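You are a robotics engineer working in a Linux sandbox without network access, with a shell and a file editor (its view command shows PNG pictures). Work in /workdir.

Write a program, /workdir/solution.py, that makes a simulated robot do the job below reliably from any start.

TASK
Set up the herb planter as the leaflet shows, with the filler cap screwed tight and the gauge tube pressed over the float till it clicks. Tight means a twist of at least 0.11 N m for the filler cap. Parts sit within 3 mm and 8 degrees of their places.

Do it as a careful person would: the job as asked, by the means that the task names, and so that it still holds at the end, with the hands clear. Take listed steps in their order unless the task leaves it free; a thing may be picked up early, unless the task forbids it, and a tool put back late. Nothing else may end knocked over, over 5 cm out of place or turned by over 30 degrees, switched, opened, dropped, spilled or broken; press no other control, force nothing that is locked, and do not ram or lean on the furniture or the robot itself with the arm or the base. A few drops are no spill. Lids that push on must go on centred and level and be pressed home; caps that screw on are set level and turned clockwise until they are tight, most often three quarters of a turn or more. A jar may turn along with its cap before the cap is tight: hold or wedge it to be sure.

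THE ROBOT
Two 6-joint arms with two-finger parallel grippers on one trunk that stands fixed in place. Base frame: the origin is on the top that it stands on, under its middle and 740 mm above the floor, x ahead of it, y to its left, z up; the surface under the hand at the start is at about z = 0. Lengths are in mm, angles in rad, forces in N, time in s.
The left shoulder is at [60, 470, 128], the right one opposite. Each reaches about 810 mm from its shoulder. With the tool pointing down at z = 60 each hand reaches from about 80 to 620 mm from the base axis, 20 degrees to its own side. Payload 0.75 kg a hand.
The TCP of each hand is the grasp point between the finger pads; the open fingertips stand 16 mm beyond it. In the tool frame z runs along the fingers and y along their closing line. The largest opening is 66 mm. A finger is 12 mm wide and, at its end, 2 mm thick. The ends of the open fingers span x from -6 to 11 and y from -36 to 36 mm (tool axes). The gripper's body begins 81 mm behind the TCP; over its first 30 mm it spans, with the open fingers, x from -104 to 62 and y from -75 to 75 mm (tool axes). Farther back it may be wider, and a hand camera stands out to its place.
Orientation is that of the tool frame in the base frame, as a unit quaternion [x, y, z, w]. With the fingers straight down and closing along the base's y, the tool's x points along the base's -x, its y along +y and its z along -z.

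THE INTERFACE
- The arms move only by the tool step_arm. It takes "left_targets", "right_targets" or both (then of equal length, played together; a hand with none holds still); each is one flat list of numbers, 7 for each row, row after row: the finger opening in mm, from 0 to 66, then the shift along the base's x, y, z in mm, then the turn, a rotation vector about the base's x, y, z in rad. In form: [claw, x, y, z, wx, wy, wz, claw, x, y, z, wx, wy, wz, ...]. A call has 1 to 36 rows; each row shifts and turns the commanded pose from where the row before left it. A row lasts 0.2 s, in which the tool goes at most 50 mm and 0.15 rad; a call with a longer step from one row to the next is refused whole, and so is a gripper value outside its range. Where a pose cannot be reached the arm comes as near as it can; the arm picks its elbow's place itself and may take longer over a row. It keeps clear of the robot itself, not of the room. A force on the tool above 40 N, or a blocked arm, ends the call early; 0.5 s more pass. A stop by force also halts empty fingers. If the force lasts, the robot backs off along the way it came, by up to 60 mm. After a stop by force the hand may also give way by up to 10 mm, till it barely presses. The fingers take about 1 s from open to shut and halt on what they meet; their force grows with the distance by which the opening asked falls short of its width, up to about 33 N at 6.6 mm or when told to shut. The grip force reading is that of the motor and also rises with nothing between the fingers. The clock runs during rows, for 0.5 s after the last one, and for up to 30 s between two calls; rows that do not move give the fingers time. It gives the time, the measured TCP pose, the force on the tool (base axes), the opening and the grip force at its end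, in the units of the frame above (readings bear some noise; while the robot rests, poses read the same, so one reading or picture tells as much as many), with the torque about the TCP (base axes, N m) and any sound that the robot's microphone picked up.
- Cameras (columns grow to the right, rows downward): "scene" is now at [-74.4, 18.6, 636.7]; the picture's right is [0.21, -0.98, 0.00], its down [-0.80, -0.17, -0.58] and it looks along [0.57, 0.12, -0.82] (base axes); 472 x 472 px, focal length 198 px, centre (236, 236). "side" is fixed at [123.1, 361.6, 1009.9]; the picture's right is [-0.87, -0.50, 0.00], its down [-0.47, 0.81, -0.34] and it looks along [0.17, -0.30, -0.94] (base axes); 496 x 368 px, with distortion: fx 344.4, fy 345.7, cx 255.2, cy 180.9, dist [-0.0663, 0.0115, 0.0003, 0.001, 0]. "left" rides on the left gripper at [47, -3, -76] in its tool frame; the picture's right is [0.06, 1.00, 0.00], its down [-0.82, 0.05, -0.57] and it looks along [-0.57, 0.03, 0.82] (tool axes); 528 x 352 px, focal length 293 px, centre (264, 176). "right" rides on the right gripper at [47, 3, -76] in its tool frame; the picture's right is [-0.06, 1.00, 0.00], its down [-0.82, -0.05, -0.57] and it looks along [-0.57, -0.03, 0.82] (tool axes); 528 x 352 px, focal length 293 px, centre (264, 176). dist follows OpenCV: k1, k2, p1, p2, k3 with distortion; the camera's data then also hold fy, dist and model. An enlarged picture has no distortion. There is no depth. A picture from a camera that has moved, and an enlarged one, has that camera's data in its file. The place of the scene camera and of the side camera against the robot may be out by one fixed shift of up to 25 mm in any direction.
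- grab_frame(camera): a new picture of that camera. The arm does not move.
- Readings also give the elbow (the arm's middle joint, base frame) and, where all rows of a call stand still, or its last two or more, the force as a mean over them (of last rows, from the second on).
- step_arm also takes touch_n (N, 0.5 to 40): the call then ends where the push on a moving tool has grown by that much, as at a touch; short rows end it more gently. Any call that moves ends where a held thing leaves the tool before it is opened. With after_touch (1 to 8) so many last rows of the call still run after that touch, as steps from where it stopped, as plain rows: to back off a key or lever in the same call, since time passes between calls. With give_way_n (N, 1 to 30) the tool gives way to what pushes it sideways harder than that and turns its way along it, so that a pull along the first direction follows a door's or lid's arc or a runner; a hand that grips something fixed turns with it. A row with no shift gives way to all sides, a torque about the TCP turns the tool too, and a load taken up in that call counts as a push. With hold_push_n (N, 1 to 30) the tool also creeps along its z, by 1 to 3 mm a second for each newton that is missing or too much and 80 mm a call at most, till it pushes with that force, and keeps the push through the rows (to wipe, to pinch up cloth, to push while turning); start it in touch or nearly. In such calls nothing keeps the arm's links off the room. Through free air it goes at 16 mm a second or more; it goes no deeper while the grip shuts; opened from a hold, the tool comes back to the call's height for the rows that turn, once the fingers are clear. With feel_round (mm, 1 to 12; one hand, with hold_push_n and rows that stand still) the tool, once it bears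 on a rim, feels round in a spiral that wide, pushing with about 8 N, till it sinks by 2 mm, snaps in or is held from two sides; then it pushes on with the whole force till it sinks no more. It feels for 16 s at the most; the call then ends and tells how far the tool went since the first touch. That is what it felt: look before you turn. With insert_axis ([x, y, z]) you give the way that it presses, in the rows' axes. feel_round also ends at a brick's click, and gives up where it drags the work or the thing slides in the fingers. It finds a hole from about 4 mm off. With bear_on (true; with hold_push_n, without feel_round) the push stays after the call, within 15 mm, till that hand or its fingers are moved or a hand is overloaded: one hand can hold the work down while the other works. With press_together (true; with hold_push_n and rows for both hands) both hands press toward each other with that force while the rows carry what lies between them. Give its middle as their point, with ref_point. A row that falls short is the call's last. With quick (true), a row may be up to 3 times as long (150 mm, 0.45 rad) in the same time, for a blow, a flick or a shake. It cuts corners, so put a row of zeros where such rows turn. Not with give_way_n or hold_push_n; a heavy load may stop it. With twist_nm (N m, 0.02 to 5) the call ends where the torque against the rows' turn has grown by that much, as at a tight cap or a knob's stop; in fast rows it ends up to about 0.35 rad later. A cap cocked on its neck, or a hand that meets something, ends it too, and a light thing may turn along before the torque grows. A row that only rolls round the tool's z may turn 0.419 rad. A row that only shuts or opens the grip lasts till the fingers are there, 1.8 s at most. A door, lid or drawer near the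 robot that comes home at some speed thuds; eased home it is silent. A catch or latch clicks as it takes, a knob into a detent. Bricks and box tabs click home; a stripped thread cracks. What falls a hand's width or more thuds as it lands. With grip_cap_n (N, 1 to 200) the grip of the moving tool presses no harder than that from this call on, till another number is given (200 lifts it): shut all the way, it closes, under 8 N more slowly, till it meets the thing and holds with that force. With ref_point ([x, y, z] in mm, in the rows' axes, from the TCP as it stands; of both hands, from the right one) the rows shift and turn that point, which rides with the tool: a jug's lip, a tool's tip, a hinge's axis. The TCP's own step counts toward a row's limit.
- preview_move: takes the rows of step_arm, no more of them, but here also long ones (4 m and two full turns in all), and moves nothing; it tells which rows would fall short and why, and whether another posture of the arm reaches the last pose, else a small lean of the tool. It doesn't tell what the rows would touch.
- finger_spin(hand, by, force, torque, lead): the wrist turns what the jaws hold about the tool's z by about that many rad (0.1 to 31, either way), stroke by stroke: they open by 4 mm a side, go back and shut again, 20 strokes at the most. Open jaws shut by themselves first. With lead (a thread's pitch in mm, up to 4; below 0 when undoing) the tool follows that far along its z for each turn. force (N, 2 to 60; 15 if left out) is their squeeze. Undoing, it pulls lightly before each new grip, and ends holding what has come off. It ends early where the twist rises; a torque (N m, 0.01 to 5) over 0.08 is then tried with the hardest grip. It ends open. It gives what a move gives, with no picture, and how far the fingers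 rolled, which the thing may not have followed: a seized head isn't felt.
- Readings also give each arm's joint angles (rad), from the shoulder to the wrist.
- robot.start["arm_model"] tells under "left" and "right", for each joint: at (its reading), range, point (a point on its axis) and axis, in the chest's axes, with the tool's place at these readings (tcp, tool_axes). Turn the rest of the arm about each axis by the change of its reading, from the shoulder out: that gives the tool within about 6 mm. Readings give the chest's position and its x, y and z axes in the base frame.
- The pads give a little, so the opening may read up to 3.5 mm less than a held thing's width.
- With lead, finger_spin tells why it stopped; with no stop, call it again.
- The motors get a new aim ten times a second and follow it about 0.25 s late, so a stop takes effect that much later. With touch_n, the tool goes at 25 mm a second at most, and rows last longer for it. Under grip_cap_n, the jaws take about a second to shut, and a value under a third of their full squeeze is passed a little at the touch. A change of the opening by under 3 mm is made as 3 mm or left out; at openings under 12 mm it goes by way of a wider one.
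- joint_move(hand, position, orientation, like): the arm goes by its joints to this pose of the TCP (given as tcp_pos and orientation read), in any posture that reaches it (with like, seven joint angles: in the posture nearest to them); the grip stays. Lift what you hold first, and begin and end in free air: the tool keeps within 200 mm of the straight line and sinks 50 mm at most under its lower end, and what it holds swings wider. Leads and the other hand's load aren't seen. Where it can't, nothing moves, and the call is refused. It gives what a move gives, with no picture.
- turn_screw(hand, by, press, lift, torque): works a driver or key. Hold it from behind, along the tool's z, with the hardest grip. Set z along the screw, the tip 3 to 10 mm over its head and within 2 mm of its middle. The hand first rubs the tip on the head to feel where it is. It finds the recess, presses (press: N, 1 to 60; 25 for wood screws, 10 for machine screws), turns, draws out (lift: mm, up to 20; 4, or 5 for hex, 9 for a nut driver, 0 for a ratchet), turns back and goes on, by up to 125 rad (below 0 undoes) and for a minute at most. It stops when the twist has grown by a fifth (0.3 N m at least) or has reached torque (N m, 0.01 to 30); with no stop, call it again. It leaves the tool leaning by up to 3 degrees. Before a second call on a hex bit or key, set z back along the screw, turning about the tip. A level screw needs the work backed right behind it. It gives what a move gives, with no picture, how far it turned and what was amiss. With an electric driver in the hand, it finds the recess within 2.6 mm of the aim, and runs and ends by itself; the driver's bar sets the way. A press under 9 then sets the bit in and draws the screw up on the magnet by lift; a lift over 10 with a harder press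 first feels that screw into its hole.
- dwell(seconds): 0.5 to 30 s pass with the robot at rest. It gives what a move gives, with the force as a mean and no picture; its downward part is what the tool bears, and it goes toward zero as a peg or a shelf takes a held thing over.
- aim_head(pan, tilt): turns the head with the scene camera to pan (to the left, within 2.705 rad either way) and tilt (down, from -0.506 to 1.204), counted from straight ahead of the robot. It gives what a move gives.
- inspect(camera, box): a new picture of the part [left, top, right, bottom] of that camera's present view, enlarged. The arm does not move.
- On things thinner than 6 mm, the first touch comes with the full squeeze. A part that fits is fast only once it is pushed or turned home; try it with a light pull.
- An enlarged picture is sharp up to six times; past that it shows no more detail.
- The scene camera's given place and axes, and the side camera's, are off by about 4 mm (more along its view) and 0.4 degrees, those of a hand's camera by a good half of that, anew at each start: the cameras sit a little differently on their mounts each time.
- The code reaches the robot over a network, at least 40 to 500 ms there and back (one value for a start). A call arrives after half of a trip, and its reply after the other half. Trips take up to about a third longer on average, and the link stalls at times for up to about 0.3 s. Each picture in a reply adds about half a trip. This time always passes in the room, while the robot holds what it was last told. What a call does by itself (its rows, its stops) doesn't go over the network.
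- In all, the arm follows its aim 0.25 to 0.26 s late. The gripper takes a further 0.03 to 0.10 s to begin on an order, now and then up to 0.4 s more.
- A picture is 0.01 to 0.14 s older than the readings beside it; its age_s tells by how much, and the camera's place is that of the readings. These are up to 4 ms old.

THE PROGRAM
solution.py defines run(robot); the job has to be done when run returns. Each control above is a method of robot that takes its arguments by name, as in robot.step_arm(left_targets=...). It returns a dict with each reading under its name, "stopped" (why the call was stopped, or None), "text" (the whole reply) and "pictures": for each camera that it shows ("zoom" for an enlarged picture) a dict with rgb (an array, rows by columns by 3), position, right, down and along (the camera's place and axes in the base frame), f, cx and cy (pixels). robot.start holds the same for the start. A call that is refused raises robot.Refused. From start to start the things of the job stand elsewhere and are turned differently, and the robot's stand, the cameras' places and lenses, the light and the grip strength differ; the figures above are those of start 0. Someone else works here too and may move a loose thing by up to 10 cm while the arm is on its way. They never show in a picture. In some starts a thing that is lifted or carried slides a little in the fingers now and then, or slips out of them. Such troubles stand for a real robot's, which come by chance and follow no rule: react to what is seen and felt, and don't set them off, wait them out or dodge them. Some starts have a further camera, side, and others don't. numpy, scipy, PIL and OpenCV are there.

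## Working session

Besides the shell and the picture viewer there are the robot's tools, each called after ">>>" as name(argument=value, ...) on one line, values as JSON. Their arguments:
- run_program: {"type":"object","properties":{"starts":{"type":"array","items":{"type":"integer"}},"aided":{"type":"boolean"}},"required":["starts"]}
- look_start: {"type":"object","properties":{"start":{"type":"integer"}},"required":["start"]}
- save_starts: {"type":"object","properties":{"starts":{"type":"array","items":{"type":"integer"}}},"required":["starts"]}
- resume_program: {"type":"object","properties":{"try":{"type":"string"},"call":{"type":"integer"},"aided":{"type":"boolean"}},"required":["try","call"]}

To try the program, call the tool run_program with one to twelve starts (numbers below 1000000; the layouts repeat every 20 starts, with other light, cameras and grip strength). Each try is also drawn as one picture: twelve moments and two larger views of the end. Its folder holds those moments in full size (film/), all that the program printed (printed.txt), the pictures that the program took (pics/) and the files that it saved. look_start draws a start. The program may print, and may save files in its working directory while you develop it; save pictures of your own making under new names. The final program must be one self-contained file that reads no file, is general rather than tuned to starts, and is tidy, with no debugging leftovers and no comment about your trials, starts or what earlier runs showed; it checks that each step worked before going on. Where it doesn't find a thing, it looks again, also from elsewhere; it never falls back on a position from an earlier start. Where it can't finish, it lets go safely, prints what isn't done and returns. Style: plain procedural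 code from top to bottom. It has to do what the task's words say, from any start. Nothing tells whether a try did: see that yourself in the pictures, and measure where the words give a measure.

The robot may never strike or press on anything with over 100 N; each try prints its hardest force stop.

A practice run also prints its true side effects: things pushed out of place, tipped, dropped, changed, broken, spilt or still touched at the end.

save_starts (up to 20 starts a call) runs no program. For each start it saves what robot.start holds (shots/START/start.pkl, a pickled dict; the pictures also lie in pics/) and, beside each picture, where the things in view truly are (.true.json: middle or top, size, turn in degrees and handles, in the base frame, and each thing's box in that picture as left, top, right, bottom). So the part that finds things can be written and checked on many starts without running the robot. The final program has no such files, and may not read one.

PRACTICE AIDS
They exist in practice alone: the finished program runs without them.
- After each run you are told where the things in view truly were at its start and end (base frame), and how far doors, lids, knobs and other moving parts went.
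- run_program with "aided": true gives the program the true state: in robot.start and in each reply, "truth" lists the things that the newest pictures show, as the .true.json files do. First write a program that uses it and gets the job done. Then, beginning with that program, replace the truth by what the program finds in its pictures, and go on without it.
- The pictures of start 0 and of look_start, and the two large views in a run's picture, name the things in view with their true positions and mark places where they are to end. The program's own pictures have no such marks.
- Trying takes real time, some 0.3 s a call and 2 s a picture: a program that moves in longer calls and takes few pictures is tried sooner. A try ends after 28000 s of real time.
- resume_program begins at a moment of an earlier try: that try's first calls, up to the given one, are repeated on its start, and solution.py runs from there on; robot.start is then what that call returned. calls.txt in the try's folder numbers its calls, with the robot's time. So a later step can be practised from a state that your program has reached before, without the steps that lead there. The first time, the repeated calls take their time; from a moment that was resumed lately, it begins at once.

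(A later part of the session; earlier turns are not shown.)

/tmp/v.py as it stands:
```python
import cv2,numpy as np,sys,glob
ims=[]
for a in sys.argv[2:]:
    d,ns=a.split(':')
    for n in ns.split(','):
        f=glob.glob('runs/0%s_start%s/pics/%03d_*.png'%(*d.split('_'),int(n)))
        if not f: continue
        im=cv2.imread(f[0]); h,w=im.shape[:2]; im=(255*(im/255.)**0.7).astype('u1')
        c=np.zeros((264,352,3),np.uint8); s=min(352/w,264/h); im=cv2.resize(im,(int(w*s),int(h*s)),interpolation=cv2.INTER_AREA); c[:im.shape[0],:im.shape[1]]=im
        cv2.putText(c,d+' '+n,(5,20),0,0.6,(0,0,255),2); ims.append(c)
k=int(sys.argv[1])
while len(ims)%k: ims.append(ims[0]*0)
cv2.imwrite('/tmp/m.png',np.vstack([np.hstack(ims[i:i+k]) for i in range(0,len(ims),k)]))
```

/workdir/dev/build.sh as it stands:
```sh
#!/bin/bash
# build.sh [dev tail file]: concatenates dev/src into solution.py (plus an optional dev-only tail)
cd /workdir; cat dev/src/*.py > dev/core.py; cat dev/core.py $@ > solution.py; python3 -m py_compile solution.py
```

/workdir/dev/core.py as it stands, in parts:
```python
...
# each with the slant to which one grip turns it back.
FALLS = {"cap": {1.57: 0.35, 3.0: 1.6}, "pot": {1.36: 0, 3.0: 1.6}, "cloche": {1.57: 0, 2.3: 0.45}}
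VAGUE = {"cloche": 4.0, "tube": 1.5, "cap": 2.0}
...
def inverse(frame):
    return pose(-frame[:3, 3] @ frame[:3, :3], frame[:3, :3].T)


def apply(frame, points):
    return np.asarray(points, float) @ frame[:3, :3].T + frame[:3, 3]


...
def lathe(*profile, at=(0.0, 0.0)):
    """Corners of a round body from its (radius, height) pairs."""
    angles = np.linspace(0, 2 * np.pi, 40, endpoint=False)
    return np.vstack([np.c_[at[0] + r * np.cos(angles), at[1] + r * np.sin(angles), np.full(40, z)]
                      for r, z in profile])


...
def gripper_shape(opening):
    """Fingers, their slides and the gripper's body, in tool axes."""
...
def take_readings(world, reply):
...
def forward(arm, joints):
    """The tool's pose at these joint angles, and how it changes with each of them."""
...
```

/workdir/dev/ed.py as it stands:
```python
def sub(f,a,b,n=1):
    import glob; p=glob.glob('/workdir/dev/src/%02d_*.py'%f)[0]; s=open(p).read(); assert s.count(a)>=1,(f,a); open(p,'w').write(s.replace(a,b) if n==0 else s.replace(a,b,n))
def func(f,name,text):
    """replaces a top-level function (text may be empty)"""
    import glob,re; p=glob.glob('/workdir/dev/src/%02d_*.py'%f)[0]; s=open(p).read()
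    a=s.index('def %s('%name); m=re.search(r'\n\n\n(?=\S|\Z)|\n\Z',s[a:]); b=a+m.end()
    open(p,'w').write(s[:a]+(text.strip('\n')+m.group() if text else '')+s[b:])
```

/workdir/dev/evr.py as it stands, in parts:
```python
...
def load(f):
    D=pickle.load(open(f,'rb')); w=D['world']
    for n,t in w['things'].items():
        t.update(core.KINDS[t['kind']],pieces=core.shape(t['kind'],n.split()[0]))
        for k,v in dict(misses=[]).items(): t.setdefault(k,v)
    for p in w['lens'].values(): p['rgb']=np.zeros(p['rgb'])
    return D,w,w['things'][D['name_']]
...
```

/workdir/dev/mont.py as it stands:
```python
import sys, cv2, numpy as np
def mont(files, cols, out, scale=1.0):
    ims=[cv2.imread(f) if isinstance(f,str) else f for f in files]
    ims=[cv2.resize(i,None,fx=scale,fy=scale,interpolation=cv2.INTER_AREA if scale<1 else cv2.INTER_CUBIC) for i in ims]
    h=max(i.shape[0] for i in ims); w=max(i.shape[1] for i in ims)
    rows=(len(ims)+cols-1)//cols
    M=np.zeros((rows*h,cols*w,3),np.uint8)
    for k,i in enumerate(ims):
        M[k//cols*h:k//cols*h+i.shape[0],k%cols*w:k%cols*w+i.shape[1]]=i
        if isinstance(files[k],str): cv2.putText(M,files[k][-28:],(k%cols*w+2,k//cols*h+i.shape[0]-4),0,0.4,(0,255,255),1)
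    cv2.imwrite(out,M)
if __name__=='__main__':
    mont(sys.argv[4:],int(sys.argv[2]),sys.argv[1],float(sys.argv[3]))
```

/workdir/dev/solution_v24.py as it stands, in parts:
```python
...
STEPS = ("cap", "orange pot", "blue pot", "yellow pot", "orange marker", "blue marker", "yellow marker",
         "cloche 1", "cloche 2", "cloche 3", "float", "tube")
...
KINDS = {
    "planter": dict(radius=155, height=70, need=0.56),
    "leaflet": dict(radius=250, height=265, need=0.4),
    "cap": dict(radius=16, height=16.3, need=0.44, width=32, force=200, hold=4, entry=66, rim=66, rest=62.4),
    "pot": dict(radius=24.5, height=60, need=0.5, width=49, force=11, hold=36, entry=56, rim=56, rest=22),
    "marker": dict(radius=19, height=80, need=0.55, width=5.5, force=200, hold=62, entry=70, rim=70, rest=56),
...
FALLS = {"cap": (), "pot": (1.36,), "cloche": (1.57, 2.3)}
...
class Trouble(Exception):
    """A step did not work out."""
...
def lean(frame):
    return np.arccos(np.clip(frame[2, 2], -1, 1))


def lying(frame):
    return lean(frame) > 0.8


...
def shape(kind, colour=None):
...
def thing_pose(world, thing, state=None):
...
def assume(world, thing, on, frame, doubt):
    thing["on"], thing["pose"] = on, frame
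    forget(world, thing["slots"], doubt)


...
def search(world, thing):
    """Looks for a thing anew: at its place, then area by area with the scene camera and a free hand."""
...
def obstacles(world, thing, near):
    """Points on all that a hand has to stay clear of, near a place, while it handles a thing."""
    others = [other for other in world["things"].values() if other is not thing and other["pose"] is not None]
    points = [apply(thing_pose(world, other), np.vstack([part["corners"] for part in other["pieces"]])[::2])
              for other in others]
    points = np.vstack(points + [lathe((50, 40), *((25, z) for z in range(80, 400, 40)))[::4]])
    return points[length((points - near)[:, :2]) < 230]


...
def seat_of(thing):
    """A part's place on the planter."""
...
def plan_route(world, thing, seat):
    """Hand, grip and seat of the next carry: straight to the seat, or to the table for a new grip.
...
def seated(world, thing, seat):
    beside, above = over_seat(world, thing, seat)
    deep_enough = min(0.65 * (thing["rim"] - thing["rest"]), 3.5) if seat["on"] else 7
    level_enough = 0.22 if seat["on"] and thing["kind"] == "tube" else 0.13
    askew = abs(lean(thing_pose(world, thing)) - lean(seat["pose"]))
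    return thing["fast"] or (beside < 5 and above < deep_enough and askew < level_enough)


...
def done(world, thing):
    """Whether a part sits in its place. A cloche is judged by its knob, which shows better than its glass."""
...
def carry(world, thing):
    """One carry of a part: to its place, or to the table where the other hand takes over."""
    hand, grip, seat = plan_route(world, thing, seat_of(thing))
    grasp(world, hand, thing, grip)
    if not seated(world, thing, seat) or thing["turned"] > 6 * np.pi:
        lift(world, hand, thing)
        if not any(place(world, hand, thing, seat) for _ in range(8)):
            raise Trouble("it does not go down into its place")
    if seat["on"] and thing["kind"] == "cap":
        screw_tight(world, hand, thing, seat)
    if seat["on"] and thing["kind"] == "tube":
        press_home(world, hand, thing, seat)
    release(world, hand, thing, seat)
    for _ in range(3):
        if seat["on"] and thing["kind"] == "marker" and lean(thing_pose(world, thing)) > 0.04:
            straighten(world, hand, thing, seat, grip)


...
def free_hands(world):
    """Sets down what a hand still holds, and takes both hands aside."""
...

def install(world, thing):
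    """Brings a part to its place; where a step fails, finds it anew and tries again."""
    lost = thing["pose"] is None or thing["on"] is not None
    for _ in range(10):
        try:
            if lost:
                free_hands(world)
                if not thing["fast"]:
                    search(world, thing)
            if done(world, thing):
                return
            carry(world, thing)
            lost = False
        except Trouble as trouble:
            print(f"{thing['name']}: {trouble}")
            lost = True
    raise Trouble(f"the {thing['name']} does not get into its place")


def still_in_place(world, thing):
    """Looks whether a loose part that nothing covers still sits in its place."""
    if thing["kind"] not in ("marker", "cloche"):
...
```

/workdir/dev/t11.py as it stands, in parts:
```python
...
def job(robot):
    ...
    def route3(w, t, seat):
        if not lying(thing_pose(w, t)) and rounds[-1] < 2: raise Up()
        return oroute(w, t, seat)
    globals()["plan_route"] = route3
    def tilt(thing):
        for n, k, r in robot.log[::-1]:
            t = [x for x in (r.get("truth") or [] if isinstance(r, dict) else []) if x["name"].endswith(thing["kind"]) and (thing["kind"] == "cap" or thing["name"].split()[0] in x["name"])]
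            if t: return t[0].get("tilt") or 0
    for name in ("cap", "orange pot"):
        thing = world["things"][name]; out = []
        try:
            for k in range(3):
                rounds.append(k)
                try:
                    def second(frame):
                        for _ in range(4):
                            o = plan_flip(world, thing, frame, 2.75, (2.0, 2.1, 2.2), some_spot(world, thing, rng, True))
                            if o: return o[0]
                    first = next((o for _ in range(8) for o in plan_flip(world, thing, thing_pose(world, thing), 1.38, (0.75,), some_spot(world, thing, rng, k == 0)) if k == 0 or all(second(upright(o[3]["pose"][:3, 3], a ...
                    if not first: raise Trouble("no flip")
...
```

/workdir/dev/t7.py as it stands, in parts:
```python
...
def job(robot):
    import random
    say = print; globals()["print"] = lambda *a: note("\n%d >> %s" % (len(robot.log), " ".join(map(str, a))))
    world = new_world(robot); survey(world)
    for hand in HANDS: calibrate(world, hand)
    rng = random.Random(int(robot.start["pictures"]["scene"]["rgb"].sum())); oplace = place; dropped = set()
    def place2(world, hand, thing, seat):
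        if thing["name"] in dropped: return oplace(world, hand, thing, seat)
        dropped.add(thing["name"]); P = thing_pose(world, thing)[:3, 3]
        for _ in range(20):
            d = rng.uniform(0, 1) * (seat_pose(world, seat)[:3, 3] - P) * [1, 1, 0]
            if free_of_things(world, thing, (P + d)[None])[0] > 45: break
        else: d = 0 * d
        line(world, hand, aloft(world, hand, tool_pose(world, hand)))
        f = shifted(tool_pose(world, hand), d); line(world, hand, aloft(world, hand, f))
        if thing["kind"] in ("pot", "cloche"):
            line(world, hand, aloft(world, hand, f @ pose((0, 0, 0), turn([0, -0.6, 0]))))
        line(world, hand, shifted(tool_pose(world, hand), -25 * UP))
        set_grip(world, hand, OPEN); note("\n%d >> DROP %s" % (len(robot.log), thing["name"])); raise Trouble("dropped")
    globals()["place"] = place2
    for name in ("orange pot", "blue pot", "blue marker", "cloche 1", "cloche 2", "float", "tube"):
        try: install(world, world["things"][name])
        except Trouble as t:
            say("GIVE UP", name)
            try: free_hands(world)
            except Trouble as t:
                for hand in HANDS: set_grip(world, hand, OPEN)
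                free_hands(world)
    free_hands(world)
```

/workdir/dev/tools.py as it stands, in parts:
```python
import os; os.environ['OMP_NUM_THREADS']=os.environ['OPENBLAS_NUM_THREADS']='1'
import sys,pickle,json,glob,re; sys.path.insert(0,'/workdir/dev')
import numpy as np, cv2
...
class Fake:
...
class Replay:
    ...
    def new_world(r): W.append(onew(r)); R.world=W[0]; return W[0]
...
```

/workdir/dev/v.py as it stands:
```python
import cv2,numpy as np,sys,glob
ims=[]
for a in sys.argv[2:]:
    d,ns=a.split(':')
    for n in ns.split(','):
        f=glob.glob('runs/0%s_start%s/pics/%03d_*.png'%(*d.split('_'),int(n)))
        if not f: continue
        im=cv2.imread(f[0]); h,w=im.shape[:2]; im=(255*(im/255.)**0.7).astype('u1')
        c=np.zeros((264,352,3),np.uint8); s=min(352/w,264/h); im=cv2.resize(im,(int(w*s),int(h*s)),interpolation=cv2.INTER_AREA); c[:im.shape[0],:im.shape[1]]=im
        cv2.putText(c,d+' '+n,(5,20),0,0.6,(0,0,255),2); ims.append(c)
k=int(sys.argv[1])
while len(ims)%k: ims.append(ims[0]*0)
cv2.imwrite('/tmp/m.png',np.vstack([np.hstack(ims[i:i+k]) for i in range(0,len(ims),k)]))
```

>>> run_program(starts=[251,252,253,254,255,256], aided=true)

```text
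start 251: the program ran to its end; ended at 1617 s after 720 calls; force stops 0; side effects: none; picture: runs/035_start251/film.png
truly, at the start (base frame, mm): herb planter middle [326.0, 110.0, 35.0], turned -76.0 degrees; orange basil pot middle [321.0, 352.0, 35.0], turned -89.0 degrees; orange basil marker middle [234.0, 445.0, 45.0], turned -89.0 degrees; small cloche middle [395.0, -150.0, 37.0], turned -90.0 degrees; blue parsley pot middle [236.0, 350.0, 35.0], turned -89.0 degrees; blue parsley marker middle [404.0, 449.0, 45.0], turned -89.0 degrees; small cloche middle [310.0, -150.0, 37.0], turned -90.0 degrees; yellow chives pot middle [406.0, 354.0, 35.0], turned -89.0 degrees; yellow chives marker middle [319.0, 447.0, 45.0], turned -89.0 degrees; small cloche middle [225.0, -150.0, 37.0], turned -90.0 degrees; red-tipped float middle [310.0, -245.0, 35.0], turned -90.0 degrees; gauge tube middle [395.0, -245.0, 38.0], turned -90.0 degrees; filler cap middle [225.0, -245.0, 13.0], turned -90.0 degrees; planter leaflet middle [575.0, 133.0, 133.0], turned -92.0 degrees; grey parts tray middle [310.0, -190.0, 8.0], turned -90.0 degrees; grey parts tray middle [320.0, 392.0, 10.0], turned -89.0 degrees
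truly, at the end (base frame, mm): herb planter middle [320.0, 108.0, 35.0], turned -78.0 degrees; orange basil pot middle [283.0, 208.0, 52.0], turned 31.0 degrees; orange basil marker middle [234.0, 445.0, 45.0], turned -89.0 degrees; small cloche middle [395.0, -150.0, 37.0], turned -90.0 degrees; blue parsley pot middle [236.0, 350.0, 35.0], turned -89.0 degrees; blue parsley marker middle [404.0, 449.0, 45.0], turned -89.0 degrees; small cloche middle [310.0, -150.0, 37.0], turned -90.0 degrees; yellow chives pot middle [406.0, 354.0, 35.0], turned -89.0 degrees; yellow chives marker middle [319.0, 447.0, 45.0], turned -89.0 degrees; small cloche middle [225.0, -150.0, 37.0], turned -90.0 degrees; red-tipped float middle [310.0, -245.0, 35.0], turned -90.0 degrees; gauge tube middle [395.0, -245.0, 38.0], turned -90.0 degrees; filler cap middle [317.0, -5.0, 65.0], turned 87.0 degrees; grey parts tray middle [310.0, -190.0, 8.0], turned -90.0 degrees; grey parts tray middle [320.0, 392.0, 10.0], turned -89.0 degrees
cap 83: 90(91) -> 0; 150: 0(1) -> 0; 231: 180(172) -> 0; 419
orange pot 497: 78(78) -> 0; 614: 180(178) -> 0; 718

start 252: the program ran to its end; ended at 2396 s after 1260 calls; force stops 0; side effects: none; picture: runs/035_start252/film.png
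truly, at the start (base frame, mm): herb planter middle [334.0, 60.0, 35.0], turned -79.0 degrees; orange basil pot middle [314.0, 312.0, 35.0], turned -84.0 degrees; orange basil marker middle [220.0, 398.0, 45.0], turned -84.0 degrees; small cloche middle [420.0, -227.0, 37.0], turned -92.0 degrees; blue parsley pot middle [229.0, 304.0, 35.0], turned -84.0 degrees; blue parsley marker middle [390.0, 415.0, 45.0], turned -84.0 degrees; small cloche middle [335.0, -225.0, 37.0], turned -92.0 degrees; yellow chives pot middle [399.0, 320.0, 35.0], turned -84.0 degrees; yellow chives marker middle [305.0, 407.0, 45.0], turned -84.0 degrees; small cloche middle [250.0, -222.0, 37.0], turned -92.0 degrees; red-tipped float middle [332.0, -320.0, 35.0], turned -92.0 degrees; gauge tube middle [417.0, -322.0, 38.0], turned -92.0 degrees; filler cap middle [247.0, -317.0, 13.0], turned -92.0 degrees; grey parts tray middle [334.0, -265.0, 8.0], turned -92.0 degrees; grey parts tray middle [310.0, 352.0, 10.0], turned -84.0 degrees
truly, at the end (base frame, mm): herb planter middle [335.0, 1.0, 35.0], turned -81.0 degrees; orange basil pot middle [302.0, 101.0, 52.0], turned 85.0 degrees; orange basil marker middle [220.0, 398.0, 45.0], turned -84.0 degrees; small cloche middle [420.0, -227.0, 37.0], turned -92.0 degrees; blue parsley pot middle [229.0, 304.0, 35.0], turned -84.0 degrees; blue parsley marker middle [390.0, 415.0, 45.0], turned -84.0 degrees; small cloche middle [335.0, -225.0, 37.0], turned -92.0 degrees; yellow chives pot middle [399.0, 320.0, 35.0], turned -84.0 degrees; yellow chives marker middle [305.0, 407.0, 45.0], turned -84.0 degrees; small cloche middle [250.0, -222.0, 37.0], turned -92.0 degrees; red-tipped float middle [332.0, -320.0, 35.0],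 turned -92.0 degrees; gauge tube middle [417.0, -322.0, 38.0], turned -92.0 degrees; filler cap middle [326.0, -112.0, 65.0], turned -107.0 degrees; grey parts tray middle [310.0, 352.0, 10.0], turned -84.0 degrees; grey parts tray middle [334.0, -265.0, 8.0], turned -92.0 degrees; planter leaflet middle [569.0, 79.0, 133.0], turned -92.0 degrees
cap 85: 90(76) -> 0; 205: 180(177) -> 0; 432: 180(175) GIVE UP the cap does not get into its place 934
orange pot 1018: 159(179) -> 0; 1167: 180(179) -> 0; 1258

start 253: the program ran to its end; ended at 1772 s after 882 calls; force stops 0; side effects: none; picture: runs/035_start253/film.png
truly, at the start (base frame, mm): herb planter middle [345.0, 120.0, 35.0], turned 10.0 degrees; orange basil pot middle [370.0, 335.0, 35.0], turned -92.0 degrees; orange basil marker middle [287.0, 432.0, 45.0], turned -92.0 degrees; small cloche middle [451.0, -217.0, 37.0], turned -84.0 degrees; blue parsley pot middle [285.0, 337.0, 35.0], turned -92.0 degrees; blue parsley marker middle [457.0, 428.0, 45.0], turned -92.0 degrees; small cloche middle [366.0, -225.0, 37.0], turned -84.0 degrees; yellow chives pot middle [455.0, 333.0, 35.0], turned -92.0 degrees; yellow chives marker middle [372.0, 430.0, 45.0], turned -92.0 degrees; small cloche middle [281.0, -234.0, 37.0], turned -84.0 degrees; red-tipped float middle [375.0, -320.0, 35.0], turned -84.0 degrees; gauge tube middle [460.0, -311.0, 38.0], turned -84.0 degrees; filler cap middle [291.0, -328.0, 13.0], turned -84.0 degrees; grey parts tray middle [371.0, 375.0, 10.0], turned -92.0 degrees; grey parts tray middle [370.0, -265.0, 8.0], turned -84.0 degrees
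truly, at the end (base frame, mm): herb planter middle [344.0, 122.0, 35.0], turned 10.0 degrees; orange basil pot middle [243.0, 87.0, 52.0], turned -150.0 degrees; orange basil marker middle [287.0, 432.0, 45.0], turned -92.0 degrees; small cloche middle [451.0, -217.0, 37.0], turned -84.0 degrees; blue parsley pot middle [285.0, 337.0, 35.0], turned -92.0 degrees; blue parsley marker middle [457.0, 428.0, 45.0], turned -92.0 degrees; small cloche middle [366.0, -225.0, 37.0], turned -84.0 degrees; yellow chives pot middle [455.0, 333.0, 35.0], turned -92.0 degrees; yellow chives marker middle [372.0, 430.0, 45.0], turned -92.0 degrees; small cloche middle [281.0, -234.0, 37.0], turned -84.0 degrees; red-tipped float middle [375.0, -320.0, 35.0], turned -84.0 degrees; gauge tube middle [460.0, -311.0, 38.0], turned -84.0 degrees; filler cap middle [182.0, -23.0, 8.0], turned 28.0 degrees; grey parts tray middle [370.0, -265.0, 8.0], turned -84.0 degrees; grey parts tray middle [371.0, 375.0, 10.0], turned -92.0 degrees
cap 81: 90(90) -> 0; 208: 180(178) GIVE UP the cap does not get into its place 584
orange pot 669: 78(77) -> 0; 783: 158(180) -> 0; 880

start 254: the program ran to its end; ended at 1312 s after 630 calls; force stops 0; side effects: none; picture: runs/035_start254/film.png
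truly, at the start (base frame, mm): herb planter middle [322.0, 120.0, 35.0], turned -4.0 degrees; orange basil pot middle [367.0, 350.0, 35.0], turned -89.0 degrees; orange basil marker middle [281.0, 444.0, 45.0], turned -89.0 degrees; small cloche middle [448.0, -188.0, 37.0], turned -87.0 degrees; blue parsley pot middle [282.0, 349.0, 35.0], turned -89.0 degrees; blue parsley marker middle [451.0, 446.0, 45.0], turned -89.0 degrees; small cloche middle [363.0, -193.0, 37.0], turned -87.0 degrees; yellow chives pot middle [452.0, 351.0, 35.0], turned -89.0 degrees; yellow chives marker middle [366.0, 445.0, 45.0], turned -89.0 degrees; small cloche middle [278.0, -198.0, 37.0], turned -87.0 degrees; red-tipped float middle [368.0, -288.0, 35.0], turned -87.0 degrees; gauge tube middle [453.0, -283.0, 38.0], turned -87.0 degrees; filler cap middle [284.0, -293.0, 13.0], turned -87.0 degrees; grey parts tray middle [366.0, 390.0, 10.0], turned -89.0 degrees; grey parts tray middle [365.0, -233.0, 8.0], turned -87.0 degrees; planter leaflet middle [633.0, 117.0, 133.0], turned -90.0 degrees
truly, at the end (base frame, mm): herb planter middle [324.0, 124.0, 35.0], turned -2.0 degrees; orange basil pot middle [218.0, 112.0, 52.0], turned -31.0 degrees; orange basil marker middle [281.0, 444.0, 45.0], turned -89.0 degrees; small cloche middle [448.0, -188.0, 37.0], turned -87.0 degrees; blue parsley pot middle [282.0, 349.0, 35.0], turned -89.0 degrees; blue parsley marker middle [451.0, 446.0, 45.0], turned -89.0 degrees; small cloche middle [363.0, -193.0, 37.0], turned -87.0 degrees; yellow chives pot middle [452.0, 351.0, 35.0], turned -89.0 degrees; yellow chives marker middle [366.0, 445.0, 45.0], turned -89.0 degrees; small cloche middle [278.0, -198.0, 37.0],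 turned -87.0 degrees; red-tipped float middle [368.0, -288.0, 35.0], turned -87.0 degrees; gauge tube middle [453.0, -283.0, 38.0], turned -87.0 degrees; filler cap middle [433.0, 94.0, 65.0], turned 24.0 degrees; grey parts tray middle [365.0, -233.0, 8.0], turned -87.0 degrees; grey parts tray middle [366.0, 390.0, 10.0], turned -89.0 degrees
cap 82: 90(88) -> 0; 151: 0(2) -> 0; 207: 180(178) -> 0; 465
orange pot 538: 78(78) -> 0; 594: 0(0) -> 0; 628

start 255: the program ran to its end; ended at 1739 s after 807 calls; force stops 0; side effects: none; picture: runs/035_start255/film.png
truly, at the start (base frame, mm): herb planter middle [349.0, 167.0, 35.0], turned 180.0 degrees; orange basil pot middle [373.0, 362.0, 35.0], turned -87.0 degrees; orange basil marker middle [283.0, 452.0, 45.0], turned -87.0 degrees; small cloche middle [447.0, -160.0, 37.0], turned -88.0 degrees; blue parsley pot middle [288.0, 357.0, 35.0], turned -87.0 degrees; blue parsley marker middle [453.0, 460.0, 45.0], turned -87.0 degrees; small cloche middle [363.0, -163.0, 37.0], turned -88.0 degrees; yellow chives pot middle [458.0, 366.0, 35.0], turned -87.0 degrees; yellow chives marker middle [368.0, 456.0, 45.0], turned -87.0 degrees; small cloche middle [278.0, -166.0, 37.0], turned -88.0 degrees; red-tipped float middle [366.0, -258.0, 35.0], turned -88.0 degrees; gauge tube middle [451.0, -255.0, 38.0], turned -88.0 degrees; filler cap middle [281.0, -261.0, 13.0], turned -88.0 degrees; grey parts tray middle [364.0, -203.0, 8.0], turned -88.0 degrees; grey parts tray middle [371.0, 401.0, 10.0], turned -87.0 degrees
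truly, at the end (base frame, mm): herb planter middle [350.0, 171.0, 35.0], turned 178.0 degrees; orange basil pot middle [187.0, 407.0, 23.0], turned 18.0 degrees; orange basil marker middle [283.0, 452.0, 45.0], turned -87.0 degrees; small cloche middle [447.0, -160.0, 37.0], turned -88.0 degrees; blue parsley pot middle [288.0, 357.0, 35.0], turned -87.0 degrees; blue parsley marker middle [453.0, 460.0, 45.0], turned -87.0 degrees; small cloche middle [363.0, -163.0, 37.0], turned -88.0 degrees; yellow chives pot middle [458.0, 366.0, 35.0], turned -87.0 degrees; yellow chives marker middle [368.0, 456.0, 45.0], turned -87.0 degrees; small cloche middle [278.0, -166.0, 37.0], turned -88.0 degrees; red-tipped float middle [366.0, -258.0, 35.0], turned -88.0 degrees; gauge tube middle [451.0, -255.0, 38.0], turned -88.0 degrees; filler cap middle [241.0, 200.0, 65.0], turned -36.0 degrees; grey parts tray middle [364.0, -203.0, 8.0], turned -88.0 degrees; grey parts tray middle [371.0, 401.0, 10.0], turned -87.0 degrees; planter leaflet middle [625.0, 71.0, 133.0], turned -92.0 degrees
cap 61: 0(0) -> 0; 78: 0(0) -> 0; 97: 0(1) -> 0; 201
orange pot 290: 78(77) -> 0; 497: 78(77) GIVE UP the orange pot does not get into its place 807

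start 256: the program ran to its end; ended at 1930 s after 998 calls; force stops 0; side effects: none; picture: runs/035_start256/film.png
truly, at the start (base frame, mm): herb planter middle [370.0, 99.0, 35.0], turned -177.0 degrees; orange basil pot middle [356.0, 376.0, 35.0], turned -97.0 degrees; orange basil marker middle [283.0, 480.0, 45.0], turned -97.0 degrees; small cloche middle [466.0, -161.0, 37.0], turned -88.0 degrees; blue parsley pot middle [272.0, 386.0, 35.0], turned -97.0 degrees; blue parsley marker middle [452.0, 461.0, 45.0], turned -97.0 degrees; small cloche middle [381.0, -164.0, 37.0], turned -88.0 degrees; yellow chives pot middle [441.0, 366.0, 35.0], turned -97.0 degrees; yellow chives marker middle [367.0, 470.0, 45.0], turned -97.0 degrees; small cloche middle [296.0, -167.0, 37.0], turned -88.0 degrees; red-tipped float middle [384.0, -259.0, 35.0], turned -88.0 degrees; gauge tube middle [469.0, -256.0, 38.0], turned -88.0 degrees; filler cap middle [300.0, -261.0, 13.0], turned -88.0 degrees; grey parts tray middle [383.0, -204.0, 8.0], turned -88.0 degrees; grey parts tray middle [361.0, 416.0, 10.0], turned -97.0 degrees
truly, at the end (base frame, mm): herb planter middle [370.0, 102.0, 35.0], turned -178.0 degrees; orange basil pot middle [474.0, 121.0, 52.0], turned 109.0 degrees; orange basil marker middle [283.0, 480.0, 45.0], turned -97.0 degrees; small cloche middle [466.0, -161.0, 37.0], turned -88.0 degrees; blue parsley pot middle [272.0, 386.0, 35.0], turned -97.0 degrees; blue parsley marker middle [452.0, 461.0, 45.0], turned -97.0 degrees; small cloche middle [381.0, -164.0, 37.0], turned -88.0 degrees; yellow chives pot middle [441.0, 366.0, 35.0], turned -97.0 degrees; yellow chives marker middle [367.0,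 470.0, 45.0], turned -97.0 degrees; small cloche middle [296.0, -167.0, 37.0], turned -88.0 degrees; red-tipped float middle [385.0, -258.0, 35.0], turned -88.0 degrees; gauge tube middle [469.0, -256.0, 38.0], turned -88.0 degrees; filler cap middle [260.0, 126.0, 65.0], turned -114.0 degrees; grey parts tray middle [361.0, 416.0, 10.0], turned -97.0 degrees; grey parts tray middle [383.0, -204.0, 8.0], turned -88.0 degrees
cap 61: 0(1) -> 0; 143: 180(178) -> 0; 525: 180(178) -> 0; 706
orange pot 767: 78(77) -> 0; 889: 180(179) -> 0; 996
```

```bash
cd /workdir; cat > dev/ev1.py <<'E'
import sys,re
for a in sys.argv[1:]:
    d,lo,hi=a.split(':'); out=[]
    for l in open('runs/0%s_start%s/trace.txt'%tuple(d.split('_'))):
        m=re.match(r'(\d+) (.*)',l)
        if not m or not int(lo)<=int(m[1])<=int(hi): continue
        t=m[2]
        if t.startswith('>>'): out.append(m[1]+' '+t[:48])
        elif t.startswith('## grasp'): out.append(m[1]+' G'+t[9])
        elif t.startswith('## place'): out.append('P'+t.split()[-1][0])
        elif t.startswith('## rel'): out.append('R')
        elif t.startswith('## screw'): out.append('SCREW')
        elif 'FOUND' in t: out.append(re.sub(r'[ .]+',' ',t[t.index('FOUND')+6:]))
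    print(d,', '.join(out),'\n')
E
python3 dev/ev1.py 35_252:205:940 35_253:208:590 35_255:290:810 35_256:143:480 35_254:207:465
```

```text
35_252 205 Gl, PN, R, [180 1 9 ] l176, 252 Gl, PN, R, [185 4 16 ] l89, 298 Gr, PN, R, [182 -10 10 ] l2, 346 Gr, PN, R, 382 Gr, PN, R, [191 -86 8 ] l175, 432 Gr, PN, R, [181 -2 17 ] l87, 476 Gr, PN, R, [181 -4 8 ] l176, 527 Gl, R, [181 -3 7 ] l176, 564 Gr, R, [179 -2 7 ] l175, 599 Gl, PN, R, [154 -13 16 ] l89, 640 Gr, PN, R, [184 -4 7 ] l177, 695 Gl, PN, R, [180 0 8 ] l178, 747 Gl, PN, R, [185 4 15 ] l89, 788 Gr, PN, R, [180 -5 9 ] l1, 837 Gr, Pp, Pp, SCREW, R, 934 >> cap 85: 90(76) -> 0; 205: 180(177) -> 0; 432:, 934 Gl 

35_253 208 Gr, PN, R, [183 -20 8 ] l177, 255 Gl, PN, R, [179 -19 10 ] l177, 301 Gl, R, [180 -19 8 ] l176, 339 Gr, R, [179 -19 9 ] l177, 373 Gr, R, [179 -19 8 ] l178, 408 Gl, R, [178 -18 7 ] l177, 442 Gr, R, [178 -18 7 ] l176, 475 Gr, R, [176 -18 9 ] l178, 510 Gr, PN, R, [178 -22 16 ] l87, 554 Gr, PN, R, 584 >> cap 81: 90(90) -> 0; 208: 180(178) GIVE UP th, 584 Gl 

35_255 290 Gr, PN, 304 >> orange pot: stopped in row 5 (right hand): th, [270 12 30 ] l180, 318 Gr, PN, R, 345 Gr, PN, R, 372 >> orange pot: it did not stay where it was set, [180 1 31 ] l0, 392 Gl, PN, R, [186 405 23 ] l77, [186 405 23 ] l77, 497 Gl, 515 >> orange pot: it is not in the fingers, [186 405 23 ] l77, 529 Gl, 547 >> orange pot: it is not in the fingers, [187 406 22 ] l77, 561 Gl, 579 >> orange pot: it is not in the fingers, [186 405 23 ] l77, 593 Gl, 611 >> orange pot: it is not in the fingers, [186 405 23 ] l77, 625 Gl, 643 >> orange pot: it is not in the fingers, [186 405 23 ] l77, 657 Gl, 675 >> orange pot: it is not in the fingers, [186 405 23 ] l77, 689 Gl, 707 >> orange pot: it is not in the fingers, [186 405 23 ] l77, 721 Gl, 739 >>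 orange pot: it is not in the fingers, [186 405 23 ] l77, 753 Gl, 771 >> orange pot: it is not in the fingers, [186 405 23 ] l77, 785 Gl, 803 >> orange pot: it is not in the fingers, 807 >> orange pot 290: 78(77) -> 0; 497: 78(77) GIVE 

35_256 143 Gr, PN, R, [180 -11 7 ] l177, 193 Gl, R, [179 -10 7 ] l176, 231 Gr, R, [180 -10 7 ] l176, 269 Gl, R, [179 -9 7 ] l176, 307 Gl, R, [179 -10 7 ] l177, 345 Gr, PN, R, [178 -13 15 ] l90, 392 Gr, PN, R, [183 -9 9 ] l1, 443 Gr, PN, R, 475 Gr 

35_254 207 Gr, PN, R, [180 1 4 ] l179, 252 Gl, R, [181 1 5 ] l179, 286 Gr, PN, R, [180 -1 15 ] l87, 329 Gr, PN, R, [179 0 9 ] l1, 376 Gl, Pp, SCREW, R, 465 >> cap 82: 90(88) -> 0; 151: 0(2) -> 0; 207: 180, 465 Gl 
```

```bash
cd /workdir && awk '$1>=497 && $1<=515' runs/035_start255/trace.txt | cut -c1-150; python3 - <<'E'
import pickle,numpy as np
L=pickle.load(open('runs/035_start255/log.pkl','rb'))['log']
print([(i+1,r['left_width']) for i,(n,k,r) in enumerate(L) if k.get('grip_cap_n')==11])
print(L[514][2]['text'][:300])
L=pickle.load(open('runs/035_start252/log.pkl','rb'))['log']; last=None
for i,(n,k,r) in enumerate(L):
    for t in (r.get('truth') or []) if isinstance(r,dict) else []:
        if t['name']=='herb planter':
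            if last is not None and np.linalg.norm(np.subtract(t['centre'],last))>3: print(i+1,last,t['centre'])
            last=t['centre']
E
ls runs/035_start255/pics/*.png | sed 's/.*\///; s/.png//' | sort -n | tail -12 | tr '\n' ' '; L(){ ls runs/035_start$1/pics/*.png | sed 's/.*\///; s/_.*//' | sort -n | tail -$2 | tr '\n' ',' | sed 's/,$//'; }; python3 dev/v.py 4 35_255:$(L 255 4)
```

```text
497 ## grasp left orange pot
500 l: orangeP 0.79 s7 0.8 z16.0 l77.6 err(-0 -2 -1) t78 |
505 l: orangeP 0.84 s1 0.1 z15.9 l77.7 err(-0 -2 -1) t78 |
510 l: orangeP 0.82 s1 0.1 z15.9 l77.7 err(-0 -1 -1) t78 |
515 >> orange pot: it is not in the fingers
[(209, 47.8), (255, 65.8), (299, 65.8), (327, 65.8), (354, 65.8), (400, 47.5), (515, 0.0), (547, 0.5), (579, 0.0), (611, 0.0), (643, 0.0), (675, 0.0), (707, 0.0), (739, 0.0), (771, 0.0), (803, 0.0)]
time_s: 992.7
left_tcp_pos: [173.3, 459.3, 103.4]
left_orientation: [0.737, -0.606, 0.223, 0.199]
left_wrist_force: [-0.1, 0.7, 0.6]
left_mean force: [0.4, 0.48, 0.5]
left_moment: [0.03, -0.02, 0.04]
left_width: 0.0
left_grip_force: 0.1
left_joint angles: [-0.815, -0.62, 0.0, 2.674, 0.469, 1.499, 0.
87 [334.0, 60.0, 35.0] [340.0, 2.0, 35.0]
819_zoom 829_zoom 830_zoom 831_zoom 832_zoom 833_zoom 835_left 836_zoom 837_zoom 841_zoom 847_zoom 852_zoom 
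```

View /tmp/m.png

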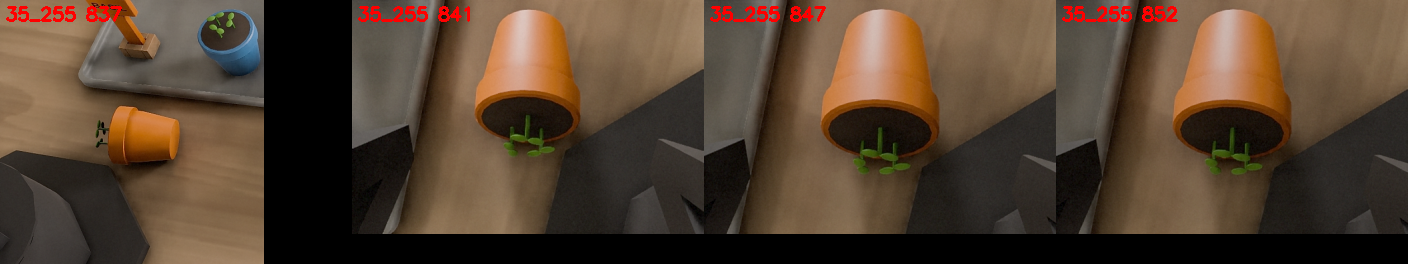

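```bash
cd /workdir && cat > dev/a.py <<'E'
from tools import *
D=pickle.load(open('runs/035_start255/log.pkl','rb')); L=D['log']; w=new_world(Fake(D['start'])); a=w['arms']['left']
print([l[:260] for l in L[512][2]['text'].split('\n') if not re.match(r'(left_|right_|time|chest|head|truth)',l)][:2])
for i in (513,545,577,609,641,673,705):
    take_readings(w,L[i][2]); F=forward(a,a['joints'])[0]
    out=[]
    for r in (35,45,55):
        P=lathe(*((r,z) for z in range(0,200,30)),at=a['shoulder'][:2]); loc=apply(inverse(F),P)
        out.append(round(min((loc@s['planes'][:,:3].T+s['planes'][:,3]).max(1).min() for s in gripper_shape(66))))
    print(i,F[:3,3].round(),a['joints'],out)
E
python3 dev/a.py
```

```text
["left hand out of reach, approached as far as the arm can: row 1 (row 1: the arm would meet the robot's body; short by 5.0 mm and 0.0 rad)", "left joints allow a turn about the tool's z of: [0.0, -1.047]"]
513 [173. 459. 104.] [ 0.82 -0.63  2.67 -0.47  1.5  -0.82] [0, -10, -15]
545 [172. 460. 104.] [ 0.83 -0.62  2.67 -0.47  1.51 -0.81] [0, -10, -16]
577 [186. 424. 103.] [-0.39 -0.7   2.59  0.03  1.27 -2.16] [6, 6, 5]
609 [173. 461. 104.] [ 0.83 -0.62  2.67 -0.47  1.5  -0.81] [0, -10, -16]
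641 [186. 422. 103.] [-0.4  -0.7   2.59  0.03  1.27 -2.17] [7, 6, 6]
673 [173. 460. 104.] [ 0.82 -0.62  2.67 -0.47  1.5  -0.81] [0, -10, -16]
705 [186. 424. 103.] [-0.4  -0.7   2.59  0.03  1.27 -2.16] [7, 6, 6]
```

```bash
cd /workdir && python3 - <<'E'
import sys; sys.path.insert(0,'/workdir/dev')
from ed import *
sub(7,'''    points = np.vstack(points + [lathe((50, 40), *((25, z) for z in range(80, 400, 40)))[::4]])
''','''    trunk = lathe((50, 40), *((25, z) for z in range(80, 400, 40)))
    stands = [lathe(*((55, z) for z in range(30, 200, 30)), at=arm["shoulder"]) for arm in world["arms"].values()]
    points = np.vstack(points + [body[::4] for body in (trunk, *stands)])
''')
sub(1,'''{"cap": {1.57: 0.35, 3.0: 1.6}, "pot": {1.36: 0, 3.0: 1.6},''','''{"cap": {1.57: 0.35, 3.14: 1.65}, "pot": {1.36: 0, 3.14: 1.65},''')
sub(8,'''    if not seated(world, thing, seat) or thing["turned"] > 6 * np.pi:''','''    if not (seat["on"] and seated(world, thing, seat)) or thing["turned"] > 6 * np.pi:''')
func(8,'install','''def install(world, thing):
    """Brings a part to its place; where a step fails, finds it anew and tries again.
    A cap that has been stood up is found anew as well, to see which of its faces is on top."""
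    lost = thing["pose"] is None or thing["on"] is not None
    for _ in range(12):
        try:
            if lost:
                free_hands(world)
                if not thing["fast"]:
                    search(world, thing)
            fallen = lying(thing_pose(world, thing))
            if not done(world, thing):
                carry(world, thing)
            if done(world, thing):
                return
            lost = thing["kind"] == "cap" and fallen and not lying(thing_pose(world, thing))
        except Trouble as trouble:
            print(f"{thing['name']}: {trouble}")
            lost = True
    raise Trouble(f"the {thing['name']} does not get into its place")
''')
E
dev/build.sh dev/log.py dev/t11.py; cat > dev/a.py <<'E'
from tools import *
from multiprocessing import Pool
old={}; exec(open('dev/solution_v24.py').read(),old)
def one(f):
    w,V,T=pickle.load(open(f,'rb')); out=[]
    for n,t in w['things'].items(): t.update(KINDS[t['kind']],pieces=shape(t['kind'],n.split()[0]),grips=[],falls=FALLS.get(t['kind'],{1.57:0}))
    for a in w['arms'].values(): a['limits'][[2,4],0]=a['bend']+.3,.2
    for n in STEPS:
        t=w['things'][n]
        a=plan_route(w,t,seat_of(t)); b=old['plan_route'](w,t,seat_of(t))
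        if a[0]!=b[0] or not np.allclose(a[1],b[1]) or a[2]['on']!=b[2]['on']: out.append((n,a[0],b[0],round(np.pi-lean(a[1]),2),round(np.pi-lean(b[1]),2)))
        assume(w,t,'planter',seat_of(t)['pose'],np.zeros(6))
    return f[5:-4],out
R=Pool(2).map(one,sorted(glob.glob('ds/f_*.pkl')),1); print(len(R),sorted({int(r[0].split('_')[1])%20 for r in R}),[r for r in R if r[1]])
E
timeout 570 python3 dev/a.py
```

```text
26 [0, 1, 2, 3, 4, 5, 6, 7, 8, 9, 10, 11, 12, 13, 14, 15, 16, 17, 18, 19] []
```

```bash
cd /workdir && python3 - <<'E'
s=open('dev/t11.py').read().replace('("cap", "orange pot")','("cap",)').replace('for k in range(3):','for k in (1, 2):')
t=open('dev/t7.py').read(); t=t[t.index('    rng = random.Random'):].replace('("orange pot", "blue pot", "blue marker", "cloche 1", "cloche 2", "float", "tube")','("orange pot", "blue pot", "yellow pot", "blue marker", "cloche 1", "cloche 2", "cloche 3", "float", "tube")')
open('dev/t12.py','w').write(s+'    import random; rounds.append(2)\n'+t)
E
dev/build.sh dev/log.py dev/t12.py
```

```text
(no output)
```

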